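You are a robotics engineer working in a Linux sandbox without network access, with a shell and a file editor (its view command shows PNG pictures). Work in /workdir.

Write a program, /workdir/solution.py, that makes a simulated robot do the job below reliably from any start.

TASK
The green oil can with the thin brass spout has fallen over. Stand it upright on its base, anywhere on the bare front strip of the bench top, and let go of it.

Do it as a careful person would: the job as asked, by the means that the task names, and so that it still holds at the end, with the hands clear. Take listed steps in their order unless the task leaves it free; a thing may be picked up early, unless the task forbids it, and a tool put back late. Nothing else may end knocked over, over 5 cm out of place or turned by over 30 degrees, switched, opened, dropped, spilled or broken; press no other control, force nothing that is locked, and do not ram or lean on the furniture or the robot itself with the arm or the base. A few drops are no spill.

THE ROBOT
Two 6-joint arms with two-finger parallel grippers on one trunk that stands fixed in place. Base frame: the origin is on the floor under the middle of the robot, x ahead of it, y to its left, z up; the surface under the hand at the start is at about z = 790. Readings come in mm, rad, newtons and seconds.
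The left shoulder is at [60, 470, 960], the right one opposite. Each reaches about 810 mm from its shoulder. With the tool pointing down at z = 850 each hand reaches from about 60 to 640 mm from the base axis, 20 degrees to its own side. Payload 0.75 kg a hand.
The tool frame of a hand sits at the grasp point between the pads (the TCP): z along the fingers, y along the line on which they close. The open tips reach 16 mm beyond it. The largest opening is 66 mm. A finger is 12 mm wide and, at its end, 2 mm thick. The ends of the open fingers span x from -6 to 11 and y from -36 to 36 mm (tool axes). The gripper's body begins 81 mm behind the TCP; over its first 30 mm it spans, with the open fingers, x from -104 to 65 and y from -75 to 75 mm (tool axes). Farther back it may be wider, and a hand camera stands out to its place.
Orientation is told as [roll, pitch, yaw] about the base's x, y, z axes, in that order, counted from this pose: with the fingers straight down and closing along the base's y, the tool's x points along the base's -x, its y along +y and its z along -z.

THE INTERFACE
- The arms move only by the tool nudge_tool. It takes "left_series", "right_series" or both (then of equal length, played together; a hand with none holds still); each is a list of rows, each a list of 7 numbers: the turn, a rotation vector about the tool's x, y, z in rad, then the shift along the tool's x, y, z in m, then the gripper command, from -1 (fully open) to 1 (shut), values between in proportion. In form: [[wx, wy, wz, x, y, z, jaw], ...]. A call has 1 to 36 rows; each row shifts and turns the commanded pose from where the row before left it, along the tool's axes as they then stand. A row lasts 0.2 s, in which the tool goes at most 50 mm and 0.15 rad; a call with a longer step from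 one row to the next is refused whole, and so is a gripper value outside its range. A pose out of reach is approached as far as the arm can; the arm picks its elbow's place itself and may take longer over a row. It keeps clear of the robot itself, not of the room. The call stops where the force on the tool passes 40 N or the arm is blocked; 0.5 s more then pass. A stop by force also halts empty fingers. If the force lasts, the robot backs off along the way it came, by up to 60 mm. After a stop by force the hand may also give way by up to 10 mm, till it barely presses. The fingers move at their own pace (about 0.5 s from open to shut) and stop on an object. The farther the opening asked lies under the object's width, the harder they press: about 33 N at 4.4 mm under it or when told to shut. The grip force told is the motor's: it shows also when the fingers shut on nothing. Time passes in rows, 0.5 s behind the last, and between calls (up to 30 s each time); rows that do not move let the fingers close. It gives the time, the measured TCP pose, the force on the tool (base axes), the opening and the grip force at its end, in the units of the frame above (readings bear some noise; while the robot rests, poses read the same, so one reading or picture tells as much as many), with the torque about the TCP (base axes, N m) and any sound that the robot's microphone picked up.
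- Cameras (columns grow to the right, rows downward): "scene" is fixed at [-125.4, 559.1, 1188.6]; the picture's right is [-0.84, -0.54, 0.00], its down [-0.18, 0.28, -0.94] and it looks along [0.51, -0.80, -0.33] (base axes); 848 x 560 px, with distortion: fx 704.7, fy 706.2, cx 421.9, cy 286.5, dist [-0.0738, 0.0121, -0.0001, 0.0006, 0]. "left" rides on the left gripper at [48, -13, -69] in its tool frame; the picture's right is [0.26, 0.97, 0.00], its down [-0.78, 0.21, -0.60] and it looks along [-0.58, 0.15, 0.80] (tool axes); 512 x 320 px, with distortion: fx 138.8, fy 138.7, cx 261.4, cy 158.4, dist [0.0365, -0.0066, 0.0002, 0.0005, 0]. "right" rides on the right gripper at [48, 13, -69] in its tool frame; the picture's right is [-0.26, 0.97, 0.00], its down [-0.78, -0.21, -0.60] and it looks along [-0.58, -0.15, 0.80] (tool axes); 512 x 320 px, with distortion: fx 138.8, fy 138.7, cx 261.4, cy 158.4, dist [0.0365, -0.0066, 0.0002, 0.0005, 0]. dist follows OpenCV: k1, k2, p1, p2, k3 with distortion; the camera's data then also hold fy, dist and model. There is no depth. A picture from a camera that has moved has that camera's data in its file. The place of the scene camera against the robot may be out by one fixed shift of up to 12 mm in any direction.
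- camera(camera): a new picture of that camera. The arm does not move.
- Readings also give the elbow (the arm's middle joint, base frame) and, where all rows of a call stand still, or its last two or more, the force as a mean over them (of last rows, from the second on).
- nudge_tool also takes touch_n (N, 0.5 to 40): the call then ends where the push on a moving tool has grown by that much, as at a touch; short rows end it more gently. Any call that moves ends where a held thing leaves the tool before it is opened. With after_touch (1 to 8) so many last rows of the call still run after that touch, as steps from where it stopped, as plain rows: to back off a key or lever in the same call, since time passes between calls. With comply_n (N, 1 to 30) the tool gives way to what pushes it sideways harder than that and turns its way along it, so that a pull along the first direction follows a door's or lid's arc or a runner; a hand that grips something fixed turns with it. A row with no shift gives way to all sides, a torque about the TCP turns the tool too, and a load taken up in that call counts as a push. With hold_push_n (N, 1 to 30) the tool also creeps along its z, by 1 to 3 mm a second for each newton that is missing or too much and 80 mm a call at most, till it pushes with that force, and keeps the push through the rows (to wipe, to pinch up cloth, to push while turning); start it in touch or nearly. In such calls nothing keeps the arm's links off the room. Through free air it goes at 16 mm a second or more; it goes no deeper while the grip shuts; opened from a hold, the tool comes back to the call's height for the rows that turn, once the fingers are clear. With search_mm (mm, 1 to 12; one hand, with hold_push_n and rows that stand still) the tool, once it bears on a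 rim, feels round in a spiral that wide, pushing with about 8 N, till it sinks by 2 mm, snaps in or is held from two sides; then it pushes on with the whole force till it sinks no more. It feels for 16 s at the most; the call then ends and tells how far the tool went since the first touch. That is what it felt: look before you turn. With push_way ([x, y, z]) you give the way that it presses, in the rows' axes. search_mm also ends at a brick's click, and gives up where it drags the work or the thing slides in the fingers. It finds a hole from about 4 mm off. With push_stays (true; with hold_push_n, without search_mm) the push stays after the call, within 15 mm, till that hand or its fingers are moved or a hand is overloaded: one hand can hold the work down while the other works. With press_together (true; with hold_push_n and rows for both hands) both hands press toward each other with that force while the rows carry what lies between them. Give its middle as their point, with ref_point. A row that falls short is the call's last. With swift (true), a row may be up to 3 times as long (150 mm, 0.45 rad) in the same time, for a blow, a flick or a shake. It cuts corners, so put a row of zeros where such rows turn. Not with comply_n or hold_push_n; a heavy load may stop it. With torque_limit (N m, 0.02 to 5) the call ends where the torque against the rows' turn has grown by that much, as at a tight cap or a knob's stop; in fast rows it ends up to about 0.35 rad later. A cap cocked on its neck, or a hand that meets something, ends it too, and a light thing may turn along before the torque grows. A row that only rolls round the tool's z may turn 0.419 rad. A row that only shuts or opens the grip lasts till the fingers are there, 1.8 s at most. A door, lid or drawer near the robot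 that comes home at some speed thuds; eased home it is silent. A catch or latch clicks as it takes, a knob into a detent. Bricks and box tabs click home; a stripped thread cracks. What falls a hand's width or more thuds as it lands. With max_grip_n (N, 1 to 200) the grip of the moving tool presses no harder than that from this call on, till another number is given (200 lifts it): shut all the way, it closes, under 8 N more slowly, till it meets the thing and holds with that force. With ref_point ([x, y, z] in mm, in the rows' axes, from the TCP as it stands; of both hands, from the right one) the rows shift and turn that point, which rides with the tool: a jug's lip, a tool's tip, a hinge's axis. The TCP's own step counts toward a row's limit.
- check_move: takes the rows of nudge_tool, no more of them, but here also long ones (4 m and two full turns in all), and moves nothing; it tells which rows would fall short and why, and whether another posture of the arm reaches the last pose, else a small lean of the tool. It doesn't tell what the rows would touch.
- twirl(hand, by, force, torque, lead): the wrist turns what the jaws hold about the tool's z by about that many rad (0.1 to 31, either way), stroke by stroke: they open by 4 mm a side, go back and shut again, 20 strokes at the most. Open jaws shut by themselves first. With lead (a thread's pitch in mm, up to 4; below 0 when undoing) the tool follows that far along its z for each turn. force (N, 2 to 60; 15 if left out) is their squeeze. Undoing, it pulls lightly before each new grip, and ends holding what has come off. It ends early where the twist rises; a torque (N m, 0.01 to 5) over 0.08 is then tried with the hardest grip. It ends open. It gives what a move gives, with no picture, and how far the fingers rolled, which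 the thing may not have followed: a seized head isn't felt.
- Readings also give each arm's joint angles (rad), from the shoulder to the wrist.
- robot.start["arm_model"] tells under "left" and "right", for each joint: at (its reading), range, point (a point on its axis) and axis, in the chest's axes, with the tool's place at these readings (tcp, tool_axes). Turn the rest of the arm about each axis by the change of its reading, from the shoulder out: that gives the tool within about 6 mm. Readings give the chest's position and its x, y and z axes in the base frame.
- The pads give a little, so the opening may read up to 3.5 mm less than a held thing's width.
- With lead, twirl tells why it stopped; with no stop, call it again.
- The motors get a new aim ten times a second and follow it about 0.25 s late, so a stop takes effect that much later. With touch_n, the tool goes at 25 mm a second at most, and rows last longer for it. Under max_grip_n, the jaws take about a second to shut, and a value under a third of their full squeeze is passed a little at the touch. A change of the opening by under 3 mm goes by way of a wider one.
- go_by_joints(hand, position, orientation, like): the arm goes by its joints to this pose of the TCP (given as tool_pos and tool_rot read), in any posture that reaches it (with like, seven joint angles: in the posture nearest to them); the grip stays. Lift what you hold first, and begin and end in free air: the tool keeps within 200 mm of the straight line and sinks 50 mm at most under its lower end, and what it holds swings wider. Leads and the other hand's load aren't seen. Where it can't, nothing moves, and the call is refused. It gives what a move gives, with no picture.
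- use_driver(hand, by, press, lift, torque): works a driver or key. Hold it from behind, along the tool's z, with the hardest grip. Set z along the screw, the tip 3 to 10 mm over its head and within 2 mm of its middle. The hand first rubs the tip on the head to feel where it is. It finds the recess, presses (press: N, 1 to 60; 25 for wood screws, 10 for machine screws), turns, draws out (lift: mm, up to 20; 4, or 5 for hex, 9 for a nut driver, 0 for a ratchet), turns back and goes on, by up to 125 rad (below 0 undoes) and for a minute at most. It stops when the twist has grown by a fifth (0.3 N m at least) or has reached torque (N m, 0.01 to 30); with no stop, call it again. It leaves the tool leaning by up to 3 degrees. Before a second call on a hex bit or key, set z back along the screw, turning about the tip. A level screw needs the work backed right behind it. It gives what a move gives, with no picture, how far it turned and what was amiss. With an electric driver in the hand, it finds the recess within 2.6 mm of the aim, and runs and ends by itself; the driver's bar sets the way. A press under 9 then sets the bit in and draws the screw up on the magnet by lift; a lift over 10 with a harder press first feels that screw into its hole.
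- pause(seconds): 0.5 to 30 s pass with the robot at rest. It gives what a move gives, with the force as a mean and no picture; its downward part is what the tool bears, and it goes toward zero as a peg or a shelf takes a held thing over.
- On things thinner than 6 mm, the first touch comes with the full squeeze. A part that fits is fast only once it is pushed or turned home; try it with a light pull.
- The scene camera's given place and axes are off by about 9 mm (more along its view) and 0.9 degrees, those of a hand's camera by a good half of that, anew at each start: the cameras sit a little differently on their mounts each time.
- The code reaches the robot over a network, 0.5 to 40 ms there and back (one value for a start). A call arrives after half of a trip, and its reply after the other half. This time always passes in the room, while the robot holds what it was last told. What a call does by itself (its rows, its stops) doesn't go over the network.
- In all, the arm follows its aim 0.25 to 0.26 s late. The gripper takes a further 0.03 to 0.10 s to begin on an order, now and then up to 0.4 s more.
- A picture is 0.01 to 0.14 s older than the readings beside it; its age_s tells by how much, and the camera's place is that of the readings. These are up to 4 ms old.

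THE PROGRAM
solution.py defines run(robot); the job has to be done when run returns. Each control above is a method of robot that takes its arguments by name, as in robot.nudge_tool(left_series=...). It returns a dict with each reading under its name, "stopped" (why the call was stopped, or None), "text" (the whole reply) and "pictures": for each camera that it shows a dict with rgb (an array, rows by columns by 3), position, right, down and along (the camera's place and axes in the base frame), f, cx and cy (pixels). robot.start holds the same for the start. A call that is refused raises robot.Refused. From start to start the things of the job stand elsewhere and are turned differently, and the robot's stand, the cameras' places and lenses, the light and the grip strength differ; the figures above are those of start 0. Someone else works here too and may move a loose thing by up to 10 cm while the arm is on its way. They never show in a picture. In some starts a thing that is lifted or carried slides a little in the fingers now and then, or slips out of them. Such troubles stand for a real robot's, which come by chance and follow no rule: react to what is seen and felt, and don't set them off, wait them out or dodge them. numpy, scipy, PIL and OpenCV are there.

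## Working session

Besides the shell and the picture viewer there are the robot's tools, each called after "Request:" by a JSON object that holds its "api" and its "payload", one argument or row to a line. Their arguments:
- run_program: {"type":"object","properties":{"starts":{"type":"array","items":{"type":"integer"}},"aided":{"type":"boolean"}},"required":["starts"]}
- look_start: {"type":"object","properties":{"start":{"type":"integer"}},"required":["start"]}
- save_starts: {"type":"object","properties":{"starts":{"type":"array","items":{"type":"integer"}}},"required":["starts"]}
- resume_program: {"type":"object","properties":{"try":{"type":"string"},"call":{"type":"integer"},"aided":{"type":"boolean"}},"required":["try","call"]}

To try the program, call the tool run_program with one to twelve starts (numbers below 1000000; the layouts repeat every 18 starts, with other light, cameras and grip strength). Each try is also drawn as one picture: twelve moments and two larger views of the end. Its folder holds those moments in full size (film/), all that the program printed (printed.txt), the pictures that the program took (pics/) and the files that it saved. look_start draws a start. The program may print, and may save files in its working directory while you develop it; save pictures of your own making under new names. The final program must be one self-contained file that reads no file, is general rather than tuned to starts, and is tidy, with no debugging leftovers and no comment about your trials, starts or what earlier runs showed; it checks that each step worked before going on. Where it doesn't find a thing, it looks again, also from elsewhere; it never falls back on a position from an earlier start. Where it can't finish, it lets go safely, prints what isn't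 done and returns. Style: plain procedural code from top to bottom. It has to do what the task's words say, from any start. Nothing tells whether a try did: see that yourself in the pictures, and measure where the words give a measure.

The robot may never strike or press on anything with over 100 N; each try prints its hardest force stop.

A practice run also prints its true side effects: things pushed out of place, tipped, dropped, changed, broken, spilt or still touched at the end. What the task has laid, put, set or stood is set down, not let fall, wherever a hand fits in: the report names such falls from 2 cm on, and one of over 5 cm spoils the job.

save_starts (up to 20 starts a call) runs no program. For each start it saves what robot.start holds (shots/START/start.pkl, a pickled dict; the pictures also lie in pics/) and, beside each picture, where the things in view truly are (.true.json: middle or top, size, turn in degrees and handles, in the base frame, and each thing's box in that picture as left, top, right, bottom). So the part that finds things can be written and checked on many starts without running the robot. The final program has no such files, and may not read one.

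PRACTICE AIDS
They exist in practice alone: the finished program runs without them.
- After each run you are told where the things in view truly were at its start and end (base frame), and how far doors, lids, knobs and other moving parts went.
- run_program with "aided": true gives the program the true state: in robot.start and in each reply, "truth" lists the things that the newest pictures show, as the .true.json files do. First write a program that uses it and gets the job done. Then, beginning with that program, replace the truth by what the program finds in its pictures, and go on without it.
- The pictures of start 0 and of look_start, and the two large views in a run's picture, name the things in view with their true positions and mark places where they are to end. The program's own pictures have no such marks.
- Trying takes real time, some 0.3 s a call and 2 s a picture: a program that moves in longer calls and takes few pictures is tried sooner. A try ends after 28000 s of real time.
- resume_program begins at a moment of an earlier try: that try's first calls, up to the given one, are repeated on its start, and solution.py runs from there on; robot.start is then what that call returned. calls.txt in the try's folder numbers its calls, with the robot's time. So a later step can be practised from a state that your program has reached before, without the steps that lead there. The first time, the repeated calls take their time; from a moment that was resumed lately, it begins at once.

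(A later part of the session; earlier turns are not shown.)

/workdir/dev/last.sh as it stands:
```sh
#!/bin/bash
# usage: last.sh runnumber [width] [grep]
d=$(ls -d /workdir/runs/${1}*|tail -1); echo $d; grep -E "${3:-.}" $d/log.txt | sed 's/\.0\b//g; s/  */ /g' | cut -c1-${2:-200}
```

```bash
cd /workdir/dev; ./last.sh 011_start7 170 | grep -v 'n=1 '; ./last.sh 011_start13 170 | grep -v 'n=1 ' | tail -n +5 | head -22
```

```text
/workdir/runs/011_start7
 t=3.8 n=11 r p=[ 291.2 -280.3 1071.3] lag=[-3.8 -3. 1.1] F=[10.4, 9.7, 4.1] w=66/0 q=[ 39. -12. 101. 0. 91. 39.] ([339, 176, 799], -86, 91, 890)
 t=5 n=3 l p=[ 322.9 194.8 1067.4] lag=[-0.9 1.4 6.3] F=[11.3, -14, 6] w=66/0 q=[46. 5. 83. 0. 93. 46.] ([339, 176, 799], -86, 91, 890)
survey q=0.89 mid=[392.6 190.7 814.8] tilt=95 err=[ 0.4 16.3 -16.7] [-5.4 -5.6 1.5]
bench ((array([278.5, 186.3]), array([1. , 0.1])), array([402.3, 192.8]))
 t=7.7 n=7 l p=[370.2 213.3 965.5] lag=[ 0.5 1.5 -6.8] F=[0.2, -2, 6.3] w=66/0 q=[40. 10. 95. 0. 75. 51.] ([339, 176, 799], -86, 91, 890)
roll q=0.64 mid=[389.4 184.6 823.1] tilt=89 err=[ 4.5 9.6 -5.3] [-4.8 1.1 1.9]
 t=9.8 n=4 l p=[367.1 205.4 931.8] lag=[-0.8 0.4 -7. ] F=[1.2, -1.1, 5.6] w=1/0.1 q=[41. 13. 98. 0. 69. 52.] ([339, 176, 799], -86, 91, 890)
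 t=12.2 n=9 l p=[367.5 204.6 886.3] lag=[-1.4 2.1 -6.5] F=[2.1, -1.3, 6.5] w=1/0.1 q=[ 41. 17. 102. 0. 61. 53.] ([339, 176, 799], -86, 91, 890)
 t=16.5 n=19 l p=[392.4 87.2 848.3] lag=[ 0.1 -0.5 -3.4] F=[-12, 14.7, 0] w=1/0.1 q=[49. 37. 75. 0. 68. 61.] ([343, 151, 824], -82, 91, 835)
 t=19.2 n=11 l p=[393.2 87.1 929.6] lag=[-0.1 -1.3 18.2] F=[-0.5, 0.6, -7.2] w=1/0.1 q=[49. 33. 66. -0. 82. 61.] ([343, 153, 823], -82, 91, 838)
 t=20.8 n=3 l p=[393.2 87. 930.5] lag=[-0.1 -1.2 17.3] F=[1.9, -0.9, -7.8] w=66/0.2 q=[49. 33. 66. -0. 82. 61.] ([343, 153, 823], -82, 91, 838)
 t=23.5 n=11 l p=[ 322.2 191.5 1075.4] lag=[-2.2 3.9 6. ] F=[9.6, -13.5, 5.2] w=66/0.1 q=[47. 4. 82. -0. 93. 47.] ([343, 153, 823], -82, 91, 838)
survey q=0.95 mid=[398. 142.7 818.2] tilt=86 err=[ 7.9 14.8 2. ] [-10.2 3.7 3.1]
bench ((array([284. , 138.1]), array([1. , 0.1])), array([407.8, 144.6]))
plan left [1, 1, 0, 0.59, 65.21] 64 30 [ 58. 27. 103. -46. 31. 112.]
plan left [1, 1, 0, 0.66, 59.19] 64 41 [ 60. 28. 104. -54. 33. 121.]
plan left [1, 1, 0, 0.73, 53.08] 64 41 [ 62. 28. 104. -62. 36. 129.]
plan left [1, 1, 0, 0.8, 46.91] 64 42 [ 63. 30. 104. -68. 39. 135.]
 t=32.9 n=21 l p=[312.7 89.6 916.7] lag=[-2.2 1.5 -7.1] F=[0.9, -1.9, 6.1] w=66/0.1 q=[ 72. 15. 111. -57. 49. 129.] ([343, 153, 823], -82, 91, 838)
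track q=0.84 mid=[400.2 134.5 829.6] tilt=90 err=[9.5 4.1 3.5] [-2.1 0.5 3.3]
 t=34.6 n=5 l p=[336.8 68.7 891.1] lag=[ 0.7 -0.1 -3.1] F=[-4, 10.8, 2] w=19.9/0 q=[ 72. 25. 101. -59. 55. 125.] ([343, 153, 823], -82, 91, 838)
track q=0.73 mid=[400.4 135. 830.7] tilt=92 err=[9.3 4.4 2.5] [-0.7 -1.3 3.2]
 t=36.1 n=4 l p=[354.4 68.6 869.5] lag=[ 1.7 -0.9 -3.3] F=[-5.7, 12.9, 4.6] w=19.9/0 q=[ 70. 30. 100. -63. 54. 127.] ([343, 153, 823], -82, 91, 838)
track q=0.47 mid=[399.9 134.8 830.9] tilt=92 err=[8.8 4.1 2.7] [-0.7 -1.3 3.2]
 t=37.9 n=6 l p=[370.6 68.4 857.8] lag=[ 0.9 -0.5 -4.5] F=[-5.4, 11.3, 4.6] w=19.9/0 q=[ 68. 32. 98. -64. 52. 127.] ([343, 153, 823], -82, 91, 838)
track q=0.21 mid=[400.3 136.9 830.1] tilt=92 err=[9.1 6.2 1.8] [-0.7 -1.3 3.2]
 t=39.2 n=3 l p=[370.8 68.2 857.9] lag=[ 0.7 -0.3 -4.6] F=[-6.3, 10.4, 4.1] w=19.9/0.2 q=[ 68. 32. 98. -64. 52. 127.] ([343, 153, 823], -82, 91, 838)
 t=43.2 n=17 l p=[311. 67.6 923.1] lag=[-2. -0.1 9.6] F=[4.4, -11.6, -6.7] w=19.9/0.1 q=[ 76. 22. 100. -57. 61. 122.] ([343, 153, 823], -82, 91, 838)
 t=44.5 n=3 l p=[310.7 68.1 924.1] lag=[-1.7 -0.6 8.6] F=[3.6, -14.6, -4.4] w=66/0.1 q=[ 76. 22. 100. -57. 61. 122.] ([343, 153, 823], -82, 91, 838)
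 t=48.7 n=18 l p=[ 328.5 142.4 1067.8] lag=[-1.8 2.2 12.3] F=[-1.1, -1, -8.1] w=66/0.1 q=[51. 13. 71. 0. 96. 51.] ([343, 153, 823], -82, 91, 838)
survey q=0.94 mid=[395.9 143.8 821.4] tilt=87 err=[ 6.2 13.7 -2.1] [-3.6 3.7 3.6]
bench ((array([281.8, 139.3]), array([1. , 0.1])), array([405.7, 145.8]))
plan left [1, 1, 0, 0.59, 63.15] 64 31 [ 60. 30. 99. -43. 39. 107.]
plan left [1, 1, 0, 0.66, 56.92] 64 42 [ 62. 30. 99. -50. 40. 114.]
plan left [1, 1, 0, 0.73, 50.6] 64 42 [ 63. 31. 100. -56. 42. 121.]
plan left [1, 1, 0, 0.8, 44.23] 64 42 [ 65. 32. 100. -62. 45. 126.]
 t=57.3 n=18 l p=[313. 79.6 915.4] lag=[-3.5 1.1 -8.6] F=[0.2, -2.1, 5.8] w=66/0.3 q=[ 74. 19. 104. -53. 56. 121.] ([343, 153, 823], -82, 91, 838)
track q=0.79 mid=[399.9 135.4 829.8] tilt=91 err=[9.3 4.9 3.3] [-1.9 0.1 3.5]
 t=58.9 n=4 l p=[336. 68.8 889.2] lag=[ 0.6 -1.1 -3.3] F=[-5, 12.6, 3.6] w=19.9/0 q=[ 72. 26. 101. -59. 55. 125.] ([343, 153, 823], -82, 91, 838)
track q=0.65 mid=[400.3 135.6 830.7] tilt=92 err=[9.3 4.9 2.2] [-0.4 -1.3 3.4]
 t=60.3 n=4 l p=[354.2 68.5 869.8] lag=[ 2. -0.7 -3.8] F=[-6.5, 12, 3.9] w=19.9/0 q=[ 71. 30. 100. -63. 54. 127.] ([343, 153, 823], -82, 91, 838)
track q=0.50 mid=[400.3 135.3 830.6] tilt=92 err=[9.3 4.5 2.1] [-0.4 -1.3 3.4]
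 t=62.2 n=6 l p=[372.1 69.6 856.2] lag=[ 0.4 -1.5 -3.9] F=[-6.2, 11.4, 4] w=19.9/0.2 q=[ 68. 32. 98. -65. 52. 127.] ([343, 153, 823], -82, 91, 838)
track q=0.18 mid=[400.9 138.2 830.1] tilt=92 err=[9.9 7.4 1.5] [-0.4 -1.3 3.4]
 t=63.5 n=3 l p=[372.3 69.4 856.3] lag=[ 0.2 -1.3 -4. ] F=[-5.4, 10.6, 4.5] w=19.9/0 q=[ 68. 32. 98. -65. 52. 127.] ([343, 153, 823], -82, 91, 838)
 t=67.4 n=17 l p=[311.6 67.6 922.7] lag=[-2.3 0.4 8.4] F=[5, -14.2, -5.1] w=19.9/0.1 q=[ 76. 22. 100. -57. 61. 122.] ([343, 153, 823], -82, 91, 838)
 t=68.9 n=3 l p=[310.6 68.7 923.2] lag=[-1.3 -0.7 7.9] F=[2.1, -4, -5.2] w=66/0.1 q=[ 76. 22. 100. -57. 62. 122.] ([343, 153, 823], -82, 91, 838)
 t=73.1 n=18 l p=[ 326.2 144.6 1068. ] lag=[-1.8 1. 11.5] F=[-0.3, -0.4, -7.6] w=66/0.1 q=[51. 12. 72. 0. 96. 51.] ([343, 153, 823], -82, 91, 838)
survey q=0.95 mid=[395.9 143.6 821.5] tilt=87 err=[ 6.2 13.6 -1.7] [-3.9 3.7 3.6]
bench ((array([281.9, 139.1]), array([1. , 0.1])), array([405.7, 145.6]))
plan left [1, 1, 0, 0.59, 63.42] 64 31 [ 60. 30. 99. -43. 39. 107.]
plan left [1, 1, 0, 0.66, 57.19] 64 42 [ 62. 30. 99. -50. 40. 114.]
plan left [1, 1, 0, 0.73, 50.88] 64 42 [ 63. 31. 100. -56. 42. 121.]
plan left [1, 1, 0, 0.8, 44.52] 64 42 [ 65. 32. 100. -62. 45. 127.]
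 t=81.3 n=18 l p=[311.6 80.5 915.1] lag=[-2.4 0.2 -8. ] F=[1, -2.9, 5.9] w=66/0 q=[ 74. 19. 105. -54. 55. 123.] ([343, 153, 823], -82, 91, 838)
track q=0.80 mid=[400.3 135.5 829.6] tilt=91 err=[9.6 5.1 3.5] [-2.2 0.1 3.4]
 t=83.1 n=5 l p=[334.4 70.6 886.7] lag=[ 1.5 -1.7 -2.4] F=[-6, 12.2, 3.3] w=20.2/0.2 q=[ 72. 26. 102. -60. 55. 126.] ([343, 153, 823], -82, 91, 838)
 t=84 n=2 l p=[336.4 69.7 889.5] lag=[ 1.6 -3.6 13.4] F=[0.1, -0.9, -8.3] w=20.2/0 q=[ 72. 26. 101. -60. 55. 126.] ([343, 153, 823], -82, 91, 838)
track q=0.71 mid=[400.7 135.6 830.9] tilt=92 err=[9.7 4.9 2.5] [-0.5 -1.3 3.3]
 t=85.5 n=4 l p=[355.7 69.3 870. ] lag=[ 1. -2. -3.2] F=[-5.1, 13.6, 3.4] w=20.2/0.1 q=[ 70. 29. 100. -63. 53. 127.] ([343, 153, 823], -82, 91, 838)
track q=0.50 mid=[399.9 134.9 830.9] tilt=92 err=[8.9 4.2 2.5] [-0.5 -1.3 3.3]
 t=87.1 n=5 l p=[369.4 68.3 857. ] lag=[ 1.5 -2.5 -4.2] F=[-5.3, 12.5, 5.2] w=20.2/0 q=[ 69. 32. 98. -64. 52. 127.] ([343, 153, 823], -82, 91, 838)
track q=0.22 mid=[400.8 138. 830.1] tilt=92 err=[9.8 7.3 1.7] [-0.5 -1.3 3.3]
 t=88.4 n=3 l p=[369.7 68. 857.1] lag=[ 1.2 -2.2 -4.3] F=[-6.7, 11.1, 4.4] w=20.2/0.1 q=[ 69. 32. 98. -64. 52. 127.] ([343, 153, 823], -82, 91, 838)
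 t=92.3 n=17 l p=[309.3 66.6 923.2] lag=[-1.9 -0.6 9.3] F=[4.6, -11.6, -6.8] w=20.2/0.1 q=[ 76. 22. 100. -57. 61. 122.] ([343, 153, 823], -82, 91, 838)
 t=93.9 n=3 l p=[308.6 67.1 923.4] lag=[-1.2 -1.1 9.1] F=[2.4, -6.1, -5.7] w=66/0 q=[ 76. 22. 100. -57. 61. 122.] ([343, 153, 823], -82, 91, 838)
 t=98.1 n=18 l p=[ 326.7 143.5 1070.2] lag=[-1.8 1.3 10.3] F=[0.3, -1.9, -6.9] w=66/0.1 q=[51. 12. 72. 0. 96. 51.] ([343, 153, 823], -82, 91, 838)
survey q=0.99 mid=[396. 143.6 821.5] tilt=87 err=[ 6.2 13.4 -2.7] [-3. 3.6 3.6]
bench ((array([281.9, 139.1]), array([1. , 0.1])), array([405.8, 145.6]))
plan left [1, 1, 0, 0.59, 62.49] 64 31 [ 60. 30. 98. -43. 40. 106.]
plan left [1, 1, 0, 0.66, 56.23] 64 41 [ 62. 31. 99. -50. 41. 113.]
plan left [1, 1, 0, 0.73, 49.9] 64 42 [ 63. 31. 99. -56. 43. 120.]
plan left [1, 1, 0, 0.8, 43.51] 64 42 [ 65. 32. 100. -62. 45. 126.]
 t=106.5 n=18 l p=[311.7 78.9 913.8] lag=[-2.6 0.1 -8.6] F=[1, -2.8, 5.9] w=66/0 q=[ 74. 20. 104. -53. 56. 122.] ([343, 153, 823], -82, 91, 838)
track q=0.77 mid=[399.8 134.8 829.8] tilt=91 err=[9. 4.4 3.8] [-2.3 0.1 3.3]
 t=108.1 n=4 l p=[334.9 70.3 888.7] lag=[ 0.3 -2.2 -4.5] F=[-5.2, 12.9, 2.9] w=20.4/0.2 q=[ 72. 25. 102. -59. 55. 125.] ([343, 153, 823], -82, 91, 838)
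track q=0.73 mid=[400.5 135.3 831. ] tilt=92 err=[9.2 4.6 2.2] [-0.3 -1.5 3.1]
 t=109.5 n=4 l p=[355.4 70.2 870.4] lag=[ 0.7 -3.5 -5.9] F=[-5.7, 11.4, 3.8] w=20.4/0.1 q=[ 70. 30. 100. -63. 54. 127.] ([343, 153, 823], -82, 91, 838)
track q=0.51 mid=[401. 135.3 831. ] tilt=92 err=[9.7 4.6 2.2] [-0.3 -1.5 3.2]
 t=111.5 n=6 l p=[370.3 68.1 855.7] lag=[ 1.4 -2.2 -5.6] F=[-5.7, 12, 5.3] w=20.4/0 q=[ 69. 32. 98. -64. 52. 127.] ([343, 153, 823], -82, 91, 838)
track q=0.19 mid=[400.9 138.4 830.5] tilt=92 err=[9.7 7.6 1.8] [-0.3 -1.5 3.2]
 t=112.7 n=3 l p=[370.5 67.8 855.8] lag=[ 1.2 -1.9 -5.7] F=[-5.7, 11.4, 3.8] w=20.4/0 q=[ 69. 32. 98. -64. 52. 127.] ([343, 153, 823], -82, 91, 838)
 t=116.6 n=17 l p=[311. 66.9 922.8] lag=[-2.6 -1.8 8.2] F=[4, -13.3, -6.2] w=20.4/0 q=[ 76. 22. 100. -57. 62. 122.] ([343, 153, 823], -82, 91, 838)
 t=118.1 n=3 l p=[310.4 67.1 923.6] lag=[-2. -2. 7.4] F=[3.3, -15.1, -4.3] w=66/0.1 q=[ 76. 22. 100. -57. 62. 122.] ([343, 153, 823], -82, 91, 838)
 t=122.3 n=18 l p=[ 328. 143.3 1071.2] lag=[-2.3 0.9 8.8] F=[-1, 0.5, -8] w=66/0 q=[51. 13. 71. 0. 96. 51.] ([343, 153, 823], -82, 91, 838)
survey q=0.97 mid=[395.2 143.5 821.4] tilt=87 err=[ 5.6 13.3 -2.6] [-3.2 3.4 3.8]
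bench ((array([281.1, 139. ]), array([1. , 0.1])), array([405. , 145.5]))
plan left [1, 1, 0, 0.59, 62.11] 64 31 [ 60. 30. 98. -43. 40. 107.]
plan left [1, 1, 0, 0.66, 55.85] 64 41 [ 62. 31. 99. -50. 41. 114.]
plan left [1, 1, 0, 0.73, 49.52] 64 42 [ 63. 31. 100. -57. 43. 121.]
plan left [1, 1, 0, 0.8, 43.13] 64 42 [ 65. 32. 100. -62. 45. 127.]
 t=130.4 n=18 l p=[308.7 78.9 913.6] lag=[ -1.2 -1.2 -10.1] F=[0.8, -2.8, 5.4] w=66/0.2 q=[ 74. 19. 104. -53. 56. 122.] ([343, 153, 823], -82, 91, 838)
track q=0.79 mid=[400.3 135.5 829.4] tilt=91 err=[9.5 5.1 3.5] [-2.4 0. 3.4]
 t=132.1 n=5 l p=[334.3 72.5 885.8] lag=[ 1.4 -3.2 -5.5] F=[-4.2, 12.2, 2.8] w=20.2/0.1 q=[ 72. 25. 102. -60. 54. 126.] ([343, 153, 823], -82, 91, 838)
 t=133.1 n=2 l p=[336.5 69.3 892.3] lag=[ 1.3 -5.5 11.2] F=[-0.2, -0.7, -6.9] w=20.2/0.1 q=[ 72. 25. 102. -60. 54. 126.] ([343, 153, 823], -82, 91, 838)
track q=0.79 mid=[400.5 134.8 830. ] tilt=92 err=[9.1 4.2 1.9] [-0.7 -1.2 3. ]
 t=134.5 n=4 l p=[354.1 67.2 870.3] lag=[ 2.4 -2.2 -5.8] F=[-5.6, 11.8, 4.5] w=20.2/0.1 q=[ 70. 30. 100. -63. 54. 127.] ([343, 153, 823], -82, 91, 838)
track q=0.47 mid=[400.4 135.3 830.6] tilt=92 err=[8.9 4.7 2.5] [-0.7 -1.3 3. ]
 t=136.4 n=6 l p=[371.8 70.3 855.7] lag=[ 0.5 -3. -5.1] F=[-5.9, 11.9, 4.5] w=20.2/0.1 q=[ 68. 32. 99. -65. 51. 127.] ([343, 153, 823], -82, 91, 838)
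track q=0.19 mid=[401.2 137.8 829.8] tilt=92 err=[9.8 7.2 1.7] [-0.7 -1.3 3. ]
 t=137.7 n=3 l p=[372. 70.1 855.8] lag=[ 0.3 -2.8 -5.2] F=[-6, 10.8, 3.7] w=20.2/0.1 q=[ 68. 32. 99. -65. 51. 127.] ([343, 153, 823], -82, 91, 838)
 t=141.6 n=17 l p=[312.9 67.4 926.2] lag=[-2.6 0.2 5.8] F=[5.6, -15.8, -4.5] w=20.2/0 q=[ 76. 21. 101. -57. 60. 121.] ([343, 153, 823], -82, 91, 838)
 t=143.2 n=3 l p=[312.2 68.5 926.3] lag=[-1.9 -0.9 5.7] F=[4, -8.7, -6.3] w=65.8/0.1 q=[ 76. 21. 101. -57. 61. 121.] ([343, 153, 823], -82, 91, 838)
 t=147.3 n=18 l p=[ 327.1 142.7 1068.8] lag=[-2.6 1.7 9.8] F=[-0.1, -0.1, -8.2] w=65.8/0.1 q=[51. 13. 71. 0. 96. 51.] ([343, 153, 823], -82, 91, 838)
survey q=0.97 mid=[395.8 143.7 822.2] tilt=87 err=[ 6.2 13.4 -2. ] [-3. 3.6 3.8]
bench ((array([281.7, 139.2]), array([1. , 0.1])), array([405.6, 145.7]))
plan left [1, 1, 0, 0.59, 63.26] 64 31 [ 60. 30. 98. -43. 40. 106.]
plan left [1, 1, 0, 0.66, 57.01] 64 41 [ 62. 30. 99. -50. 41. 113.]
plan left [1, 1, 0, 0.73, 50.67] 64 42 [ 63. 31. 99. -56. 43. 120.]
plan left [1, 1, 0, 0.8, 44.29] 64 42 [ 65. 32. 100. -62. 46. 126.]
 t=155.4 n=18 l p=[312.2 79.3 913.5] lag=[ -3.6 -1.1 -10.1] F=[0.2, -2.4, 5.8] w=65.8/0 q=[ 74. 20. 104. -53. 56. 122.] ([343, 153, 823], -82, 91, 838)
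track q=0.80 mid=[399.2 135.2 830.1] tilt=91 err=[8.4 4.8 3.8] [-2.1 0. 3.3]
 t=156.8 n=4 l p=[333.9 72. 887.5] lag=[ 0.6 -2.9 -5.9] F=[-4.9, 12.8, 3.4] w=20.2/0 q=[ 72. 25. 102. -59. 55. 125.] ([343, 153, 823], -82, 91, 838)
 t=157.8 n=2 l p=[334.1 68.3 890. ] lag=[-0.9 -3.5 -5.2] F=[-4.9, 13, 1.9] w=20.2/0.1 q=[ 72. 25. 101. -60. 55. 126.] ([343, 153, 823], -82, 91, 838)
track q=0.67 mid=[400.1 135.2 830.9] tilt=92 err=[8.7 4.6 2.8] [-0.7 -1.3 3. ]
 t=159.2 n=4 l p=[355.5 68.5 870.2] lag=[ 0.3 -1.9 -5.8] F=[-4.6, 12.8, 2.7] w=20.2/0 q=[ 70. 29. 100. -63. 53. 127.] ([343, 153, 823], -82, 91, 838)
track q=0.44 mid=[399.6 134.7 831.1] tilt=92 err=[8.2 4.1 2.9] [-0.7 -1.3 3. ]
 t=160.8 n=5 l p=[370.7 69.1 857.7] lag=[-0.3 -2. -6.9] F=[-5.4, 12.1, 5.1] w=20.2/0.1 q=[ 68. 32. 99. -64. 52. 127.] ([343, 153, 823], -82, 91, 838)
track q=0.22 mid=[400.5 138.2 830.1] tilt=92 err=[9.1 7.6 1.9] [-0.7 -1.3 3. ]
 t=162.1 n=3 l p=[370.9 68.8 857.8] lag=[-0.5 -1.7 -7. ] F=[-5.9, 11.1, 3.4] w=20.2/0.2 q=[ 68. 32. 99. -64. 52. 127.] ([343, 153, 823], -82, 91, 838)
 t=166 n=17 l p=[310.7 68.4 927.6] lag=[-2.8 -2.8 6.6] F=[4.2, -8.6, -6.5] w=20.2/0.1 q=[ 76. 21. 100. -57. 61. 121.] ([343, 153, 823], -82, 91, 838)
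 t=167.4 n=3 l p=[309.7 69.1 927.2] lag=[-1.8 -3.5 7. ] F=[2.3, -4.3, -7.1] w=66/0 q=[ 76. 21. 100. -56. 61. 121.] ([343, 153, 823], -82, 91, 838)
Not done: the oil can was not seen standing on the front strip.
bench ((array([292.4, 116.8]), array([1., 0.])), array([416.4, 116.8]))
plan left [1, 1, 0, 0.59, 37.93] 64 22 [ 65. 38. 88. -45. 51. 86.]
plan left [1, 1, 0, 0.66, 31.53] 64 31 [ 66. 38. 90. -51. 50. 92.]
 t=13.9 n=12 l p=[309.7 51.2 897.4] lag=[-0.6 0.6 -8. ] F=[1, -3.1, 6.5] w=66/0 q=[ 74. 27. 92. -45. 61. 89.] ([347, 136, 832], -95, 91, 818)
track q=0.85 mid=[403.8 100.7 837.3] tilt=93 err=[11.1 -0.5 7.2] [ 1. -2. -0.8]
 t=15.4 n=4 l p=[325.5 34.6 877.2] lag=[ 2.4 -1.2 -3.2] F=[-5.6, 15.9, 2.9] w=20.2/0.1 q=[ 74. 33. 88. -48. 61. 90.] ([347, 136, 832], -95, 91, 818)
track q=0.68 mid=[403.1 100. 837.4] tilt=94 err=[10.3 -0.8 6. ] [ 1.7 -3.1 -1.2]
 t=16.9 n=4 l p=[343.6 36.7 857.4] lag=[ 1.2 2.8 -7.9] F=[-1.3, -0.4, 4.3] w=20.2/0.1 q=[ 72. 36. 88. -52. 59. 91.] ([347, 136, 832], -95, 91, 818)
track q=0.53 mid=[402.4 99.9 836.6] tilt=94 err=[ 9.6 -0.9 5.1] [ 1.7 -3.1 -1.2]
 t=18.8 n=6 l p=[356.8 38.8 839.3] lag=[ 1.9 -0.6 -3.4] F=[-7.5, 14.7, 5] w=20.2/0.2 q=[ 70. 38. 88. -53. 57. 92.] ([347, 136, 832], -95, 91, 818)
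track q=0.45 mid=[401.3 100. 836.3] tilt=94 err=[ 8.4 -0.8 4.8] [ 1.7 -3.1 -1.2]
 t=20.7 n=6 l p=[370. 39.2 824.3] lag=[ 2.5 -0.2 -3.1] F=[-6.8, 15.6, 5.9] w=20.2/0.1 q=[ 69. 40. 87. -54. 54. 92.] ([347, 136, 832], -95, 91, 818)
 t=22 n=3 l p=[370.5 38.7 824.2] lag=[ 2. 0.3 -3. ] F=[-5.7, 10.3, 5] w=3.3/20.1 q=[ 69. 40. 87. -54. 54. 93.] ([347, 135, 832], -95, 91, 818)
swivel -2.6179938779914944
 t=24 n=6 l p=[369.9 42.4 831.8] lag=[ 3.6 -4.7 22.3] F=[-0.4, 2, -11.6] w=3.7/19.8 q=[ 68. 39. 86. -52. 56. 90.] ([346, 140, 829], -94, 91, 825)
 t=25.4 n=4 l p=[370.7 37. 844.7] lag=[ 1. -4.2 21.1] F=[7.6, -17.6, -11] w=4.6/19.7 q=[ 68. 38. 86. -52. 55. 91.] ([348, 134, 827], -95, 91, 839)
 t=34.8 n=41 l p=[394. 161.6 882.1] lag=[ 2. -0.5 14.2] F=[6.9, -16.4, -11.1] w=4/20.1 q=[ 62. 23. 111. -68. 55. -59.] ([423, 79, 893], 108, 8, 870)
 t=38.5 n=16 r p=[ 355. -57.3 1029.8] lag=[-1. 0.9 -6.4] F=[0, -1, 5.6] w=66/0.2 q=[ 47. 4. 104. 37. 31. 22.] ([423, 80, 894], 108, 8, 870)
held q=0.84 mid=[418.6 120.4 837.4] tilt=4 err=[ 6.7 9.3 -15.4] [-2.3 -3.6 2.2]
held q=0.90 mid=[424.1 127.2 857.3] tilt=8 err=[17.9 15.5 8.5] [ 0.6 0. -1.4]
fused q=1.00 mid=[407.1 99.8 853.5] tilt=6 err=[ 4.6 -9.9 2.3] [-1.3 -1.7 -6. ]
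swivel -0.2617993877991494
```

```bash
cd /workdir/dev; wc -l p*.py hook.py; cat p4_job.py
```

```text
  405 p1_vision.py
  158 p2_motion.py
  162 p3_plan.py
  259 p4_job.py
    7 pics.py
   38 hook.py
 1029 total


# ---------------------------------------------------------------- the job

LOOKOUT_Z = 1070.0


def middle_of(can):
    return place(can, np.array([0.0, 0.0, 45.0]))


def tilt_of(can):
    return np.arccos(np.clip(can[1][2, 2], -1, 1))


def travel(arm, goal, can=None, edge=None):
    """Swing the empty hand to a pose by its joints, arching over the can and the room. True if it got there."""
    joints = posture_for(arm, goal)
    if joints is None:
        return False
    edge = edge or (np.array([PLATFORM_X + 30, 0.0]), np.array([1.0, 0.0]))

    def gap(pose):
        points = place(pose, np.r_[HAND, FINGERS])
        to_can = np.inf if can is None else cdist(points, place(can, np.r_[CAN_SOLID, SPOUT_LINE])).min() - 15
        return min(room_gap(points, edge), to_can, 45)

    for _ in range(3):
        count = int(max(2, np.abs(joints - arm["joints"]).max() / 0.07, apart(arm["pose"], goal)[0] / 18))
        shares = np.linspace(0, 1, count + 1)[1:]
        poses = [forward(arm, arm["joints"] + share * (joints - arm["joints"]))[0] for share in shares]
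        arches = [[(pose[0] + UP * height * np.sin(np.pi * share), pose[1]) for pose, share in zip(poses, shares)]
                  for height in (0, 40, 80, 130)]
        enough = min(gap(arm["pose"]), gap(goal)) - 3
        stopped = follow(arm, max(arches, key=lambda arch: min(enough, *map(gap, arch))))
        if not stopped:
            break
    distance, angle = apart(arm["pose"], goal)
    return distance < 30 and angle < 0.2


def park(arm, away_from):
    """Take an idle hand to its own side if it is near the place of the work."""
    side = arm["side"]
    if side * (arm["pose"][0][1] - away_from[1]) < 380:
        travel(arm, (np.array([290.0, side * max(side * away_from[1] + 400, 280), LOOKOUT_Z]), TOOL_DOWN))


def places_to_look(robot, last_seen):
    """Where the can was last seen, where the scene camera sees it, and then all along the strip."""
    if last_seen is not None:
        yield middle_of(last_seen)[:2]
    can, quality = search_can(scene_view(robot))
    if quality > 0.5:
        yield middle_of(can)[:2]
    for x, y in itertools.product((380, 300), (120, 340, -100, -320, -540)):
        yield np.array([x, y], float)


def find_can(robot, arms, last_seen):
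    """Look down on the can with the nearer hand. Gives that arm, the can's pose, the front edge and a free spot."""
    for target in places_to_look(robot, last_seen):
        arm, idle = arms if target[1] > -60 else arms[::-1]
        park(idle, target)
        for offset in ([-70, 0], [-100, 30], [-50, -30]):
            travel(arm, (np.r_[target + offset, LOOKOUT_Z], TOOL_DOWN), last_seen)
            view = hand_view(arm)
            can, quality = search_can(view)
            note("survey", can, quality)  #DBG
            if quality < 0.5:
                break
            last_seen, target = can, middle_of(can)[:2]
            bench = map_bench(view, can)
            print("bench", bench)  #DBG
            if quality > 0.75 and bench:
                return arm, can, *bench
    return None


def is_holding(arm):
    return 1.0 < arm["width"] < 9.0


def roll_over(arm, can, edge):
    """Roll a can whose handle points up until the handle is at its side, with the shut fingertips."""
    start = rolling_path(can, edge)[0]
    if not travel(arm, backed(start, 90), can, edge):
        return
    seen, quality = search_can(hand_view(arm))
    note("roll", seen, quality)  #DBG
    if quality < 0.6 or apart(seen, can)[0] > 55 or apart(seen, can)[1] > 0.5:
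        return
    path = rolling_path(seen, (edge[0] + (middle_of(seen) - middle_of(can))[:2], edge[1]))
    arm["opening"] = 2.0
    if not go_to(arm, backed(path[0], 45)) and not go_to(arm, path[0], 6):
        follow(arm, line(path[0], path[1], 5) + path[2:])
    go_to(arm, backed(arm["pose"], 90), 10, 15)
    set_opening(arm, OPEN)


def take_handle(arm, can, grip, edge):
    """Approach the handle step by step, looking each time, and pinch it. Gives the can's pose or None."""
    if not travel(arm, backed(chain(can, grip), STANDOFF), can, edge):
        return None
    for back, least, drift in ((70, 0.55, 55), (42, 0.45, 20), (22, 0.35, 10), (0, 0.3, 8)):
        view = hand_view(arm)
        seen, quality = fit_can(view, can, lying=tilt_of(can) > 0.8, turning=back > 30)
        if back == 70 and quality < 0.7:
            seen, quality = max((seen, quality), search_can(view), key=lambda result: result[1])
        note("track", seen, quality)  #DBG
        if quality < least or np.linalg.norm(place(seen, PINCH) - place(can, PINCH)) > drift or apart(seen, can)[1] > 0.5:
            return None
        can, goal = seen, backed(chain(seen, grip), back)
        arm["opening"] = PINCH_OPENING
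        if go_to(arm, goal, 12 if back > 30 else 5, 2.5) or apart(arm["pose"], goal)[0] > 8:
            return None
    set_opening(arm, 0)
    return can if is_holding(arm) else None


def watch(idle, arm, point):
    """Point the idle hand's camera at a place from that arm's own side, keeping off the working hand."""
    way = unit(np.array([0.25, -0.72 * idle["side"], -0.65]))
    axes = turn(unit(np.cross(-UP, way)) * np.arccos(-way[2])) @ TOOL_DOWN
    working = np.r_[place(arm["pose"], HAND), place(backed(arm["pose"], 100), HAND)]
    for distance in (220, 270, 320, 380):
        goal = point - distance * way, axes
        if cdist(place(goal, np.r_[HAND, FINGERS]), working).min() > 90 and travel(idle, goal):
            return


def lock_on(view, can):
    """Fit a can that may be turned in the pinch and is seen some way off its expected place."""
    scale = view["focal"][0] / np.linalg.norm(view["pose"][0] - middle_of(can))
    reaches = np.maximum(np.round(scale * np.array([24, 20, 16, 12, 10, 8, 6, 4, 3, 2, 0])), 3)
    best = None, 0.0
    for pivot, right, down in itertools.product((0, 0.45, -0.45, 0.9, -0.9), (0, 28, -28), (0, 28, -28)):
        spin = turn(np.array([pivot, 0, 0]))
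        position, axes = chain(can, (PINCH - spin @ PINCH, spin))
        result = fit_can(view, (position + view["pose"][1] @ [right, down, 0], axes), reaches)
        best = max(best, result, key=lambda result: result[1])
        if best[1] > 0.7:
            break
    return best


def held_can(arm, idle, grip):
    """The held can's pose from the hand's readings, turned about the pinch to agree with the other cameras."""
    can = chain(arm["pose"], invert(grip))
    axis = np.zeros(3)
    for view, weight in ((hand_view(idle), 1.0), (scene_view(arm["robot"]), 3.0)):
        seen, quality = lock_on(view, can)
        note("held", seen, quality)  #DBG
        if quality > 0.6:
            axis += weight * seen[1][:, 2]
    if not axis.any() or unit(axis) @ can[1][:, 2] > np.cos(0.2):
        axis += can[1][:, 2]
    spin = turn(unit(np.cross(can[1][:, 2], axis)) * np.arccos(np.clip(unit(axis) @ can[1][:, 2], -1, 1)))
    pinch = place(can, PINCH)
    return pinch + spin @ (can[0] - pinch), spin @ can[1]


def raise_can(arm, idle, can, spot, edge):
    """Lift the held can and turn it upright over the spot. Gives its last known pose."""
    for attempt in range(4):
        grip = chain(invert(can), arm["pose"])
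        swivel = plan_raising(arm, arm["joints"], can, grip, spot, edge)[1]
        print("swivel", swivel)  #DBG
        if swivel is None:
            break
        count = int(3 + 12 * np.hypot(tilt_of(can), swivel))
        tools = [chain(pose, grip) for pose in raising_path(can, spot, swivel, count)]
        go_to(arm, tools[0], 5)
        if is_holding(arm):
            follow(arm, tools[1:])
        if not is_holding(arm):
            break
        if attempt == 0:
            watch(idle, arm, np.r_[spot, BENCH_Z + 100])
        can = held_can(arm, idle, grip)
        note("fused", can, 1)  #DBG
        if tilt_of(can) < 0.09:
            break
    return can


def set_down(arm, can):
    """Lower the held can until the bench stops the hand, then ease off the push. Gives the can's pose."""
    held = chain(invert(arm["pose"]), can)
    height = place(can, CAN_SOLID)[:, 2].min() - BENCH_Z
    follow(arm, line(arm["pose"], (arm["pose"][0] - max(height - 20, 3) * UP, arm["pose"][1]), 3))
    free_lag = 9.0
    for _ in range(22):
        before = arm["pose"][0][2]
        if not is_holding(arm) or send(arm, [(arm["aim"][0] - 4 * UP, arm["aim"][1])]):
            break
        lag = arm["pose"][0][2] - arm["aim"][0][2]
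        if before - arm["pose"][0][2] > 3:
            free_lag = lag
        elif lag > free_lag + 8:
            send(arm, line(arm["aim"], (arm["aim"][0] + 7 * UP, arm["aim"][1]), 4))
            break
    return chain(arm["pose"], held)


def let_go(arm):
    """Open the pinch, draw the fingers straight out of the handle and only then open them wide."""
    set_opening(arm, max(PINCH_OPENING, arm["opening"]))
    away = backed(arm["pose"], 80)
    go_to(arm, (away[0] + 15 * UP, away[1]), 6, 10)
    set_opening(arm, OPEN)


def stands_on_strip(can, edge):
    return tilt_of(can) < 0.35 and RADIUS - 5 < (can[0][:2] - edge[0]) @ edge[1] < STRIP_DEPTH - RADIUS + 5


def run(robot):
    arms = [make_arm(robot, hand) for hand in ("left", "right")]
    can, quality = max((search_can(hand_view(arm, robot.start["pictures"][arm["hand"]])) for arm in arms),
                       key=lambda result: result[1])
    can = can if quality > 0.5 else None
    for _ in range(7):
        found = find_can(robot, arms, can)
        if found is None:
            print("Not done: the oil can, or a free place for it, was not found.")
            return
        arm, can, edge, spot = found
        if stands_on_strip(can, edge):
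            print("The oil can stands on the front strip.")
            return
        if can[1][2, 0] > 0.58:
            roll_over(arm, can, edge)
            continue
        arm, grip = plan_pinch(sorted(arms, key=lambda other: other is not arm), can, spot, edge)
        if arm is None:
            print("Not done: the oil can's handle is out of reach.")
            return
        idle = arms[1] if arm is arms[0] else arms[0]
        park(idle, middle_of(can))

        pinched = take_handle(arm, can, grip, edge)
        if pinched is not None:
            # The close look places the can better; the spot and the edge were seen beside it and go along.
            shift = (middle_of(pinched) - middle_of(can))[:2]
            spot, edge = spot + shift, (edge[0] + shift, edge[1])
            can = raise_can(arm, idle, pinched, spot, edge)
            if is_holding(arm):
                can = set_down(arm, can)
        let_go(arm)

        if tilt_of(can) < 0.35:
            for view in (hand_view(idle), hand_view(arm)):
                seen, quality = lock_on(view, can)
                note("end", seen, quality)  #DBG
                if quality > 0.65 and stands_on_strip(seen, edge):
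                    print("The oil can stands on the front strip.")
                    return
    print("Not done: the oil can was not seen standing on the front strip.")
```

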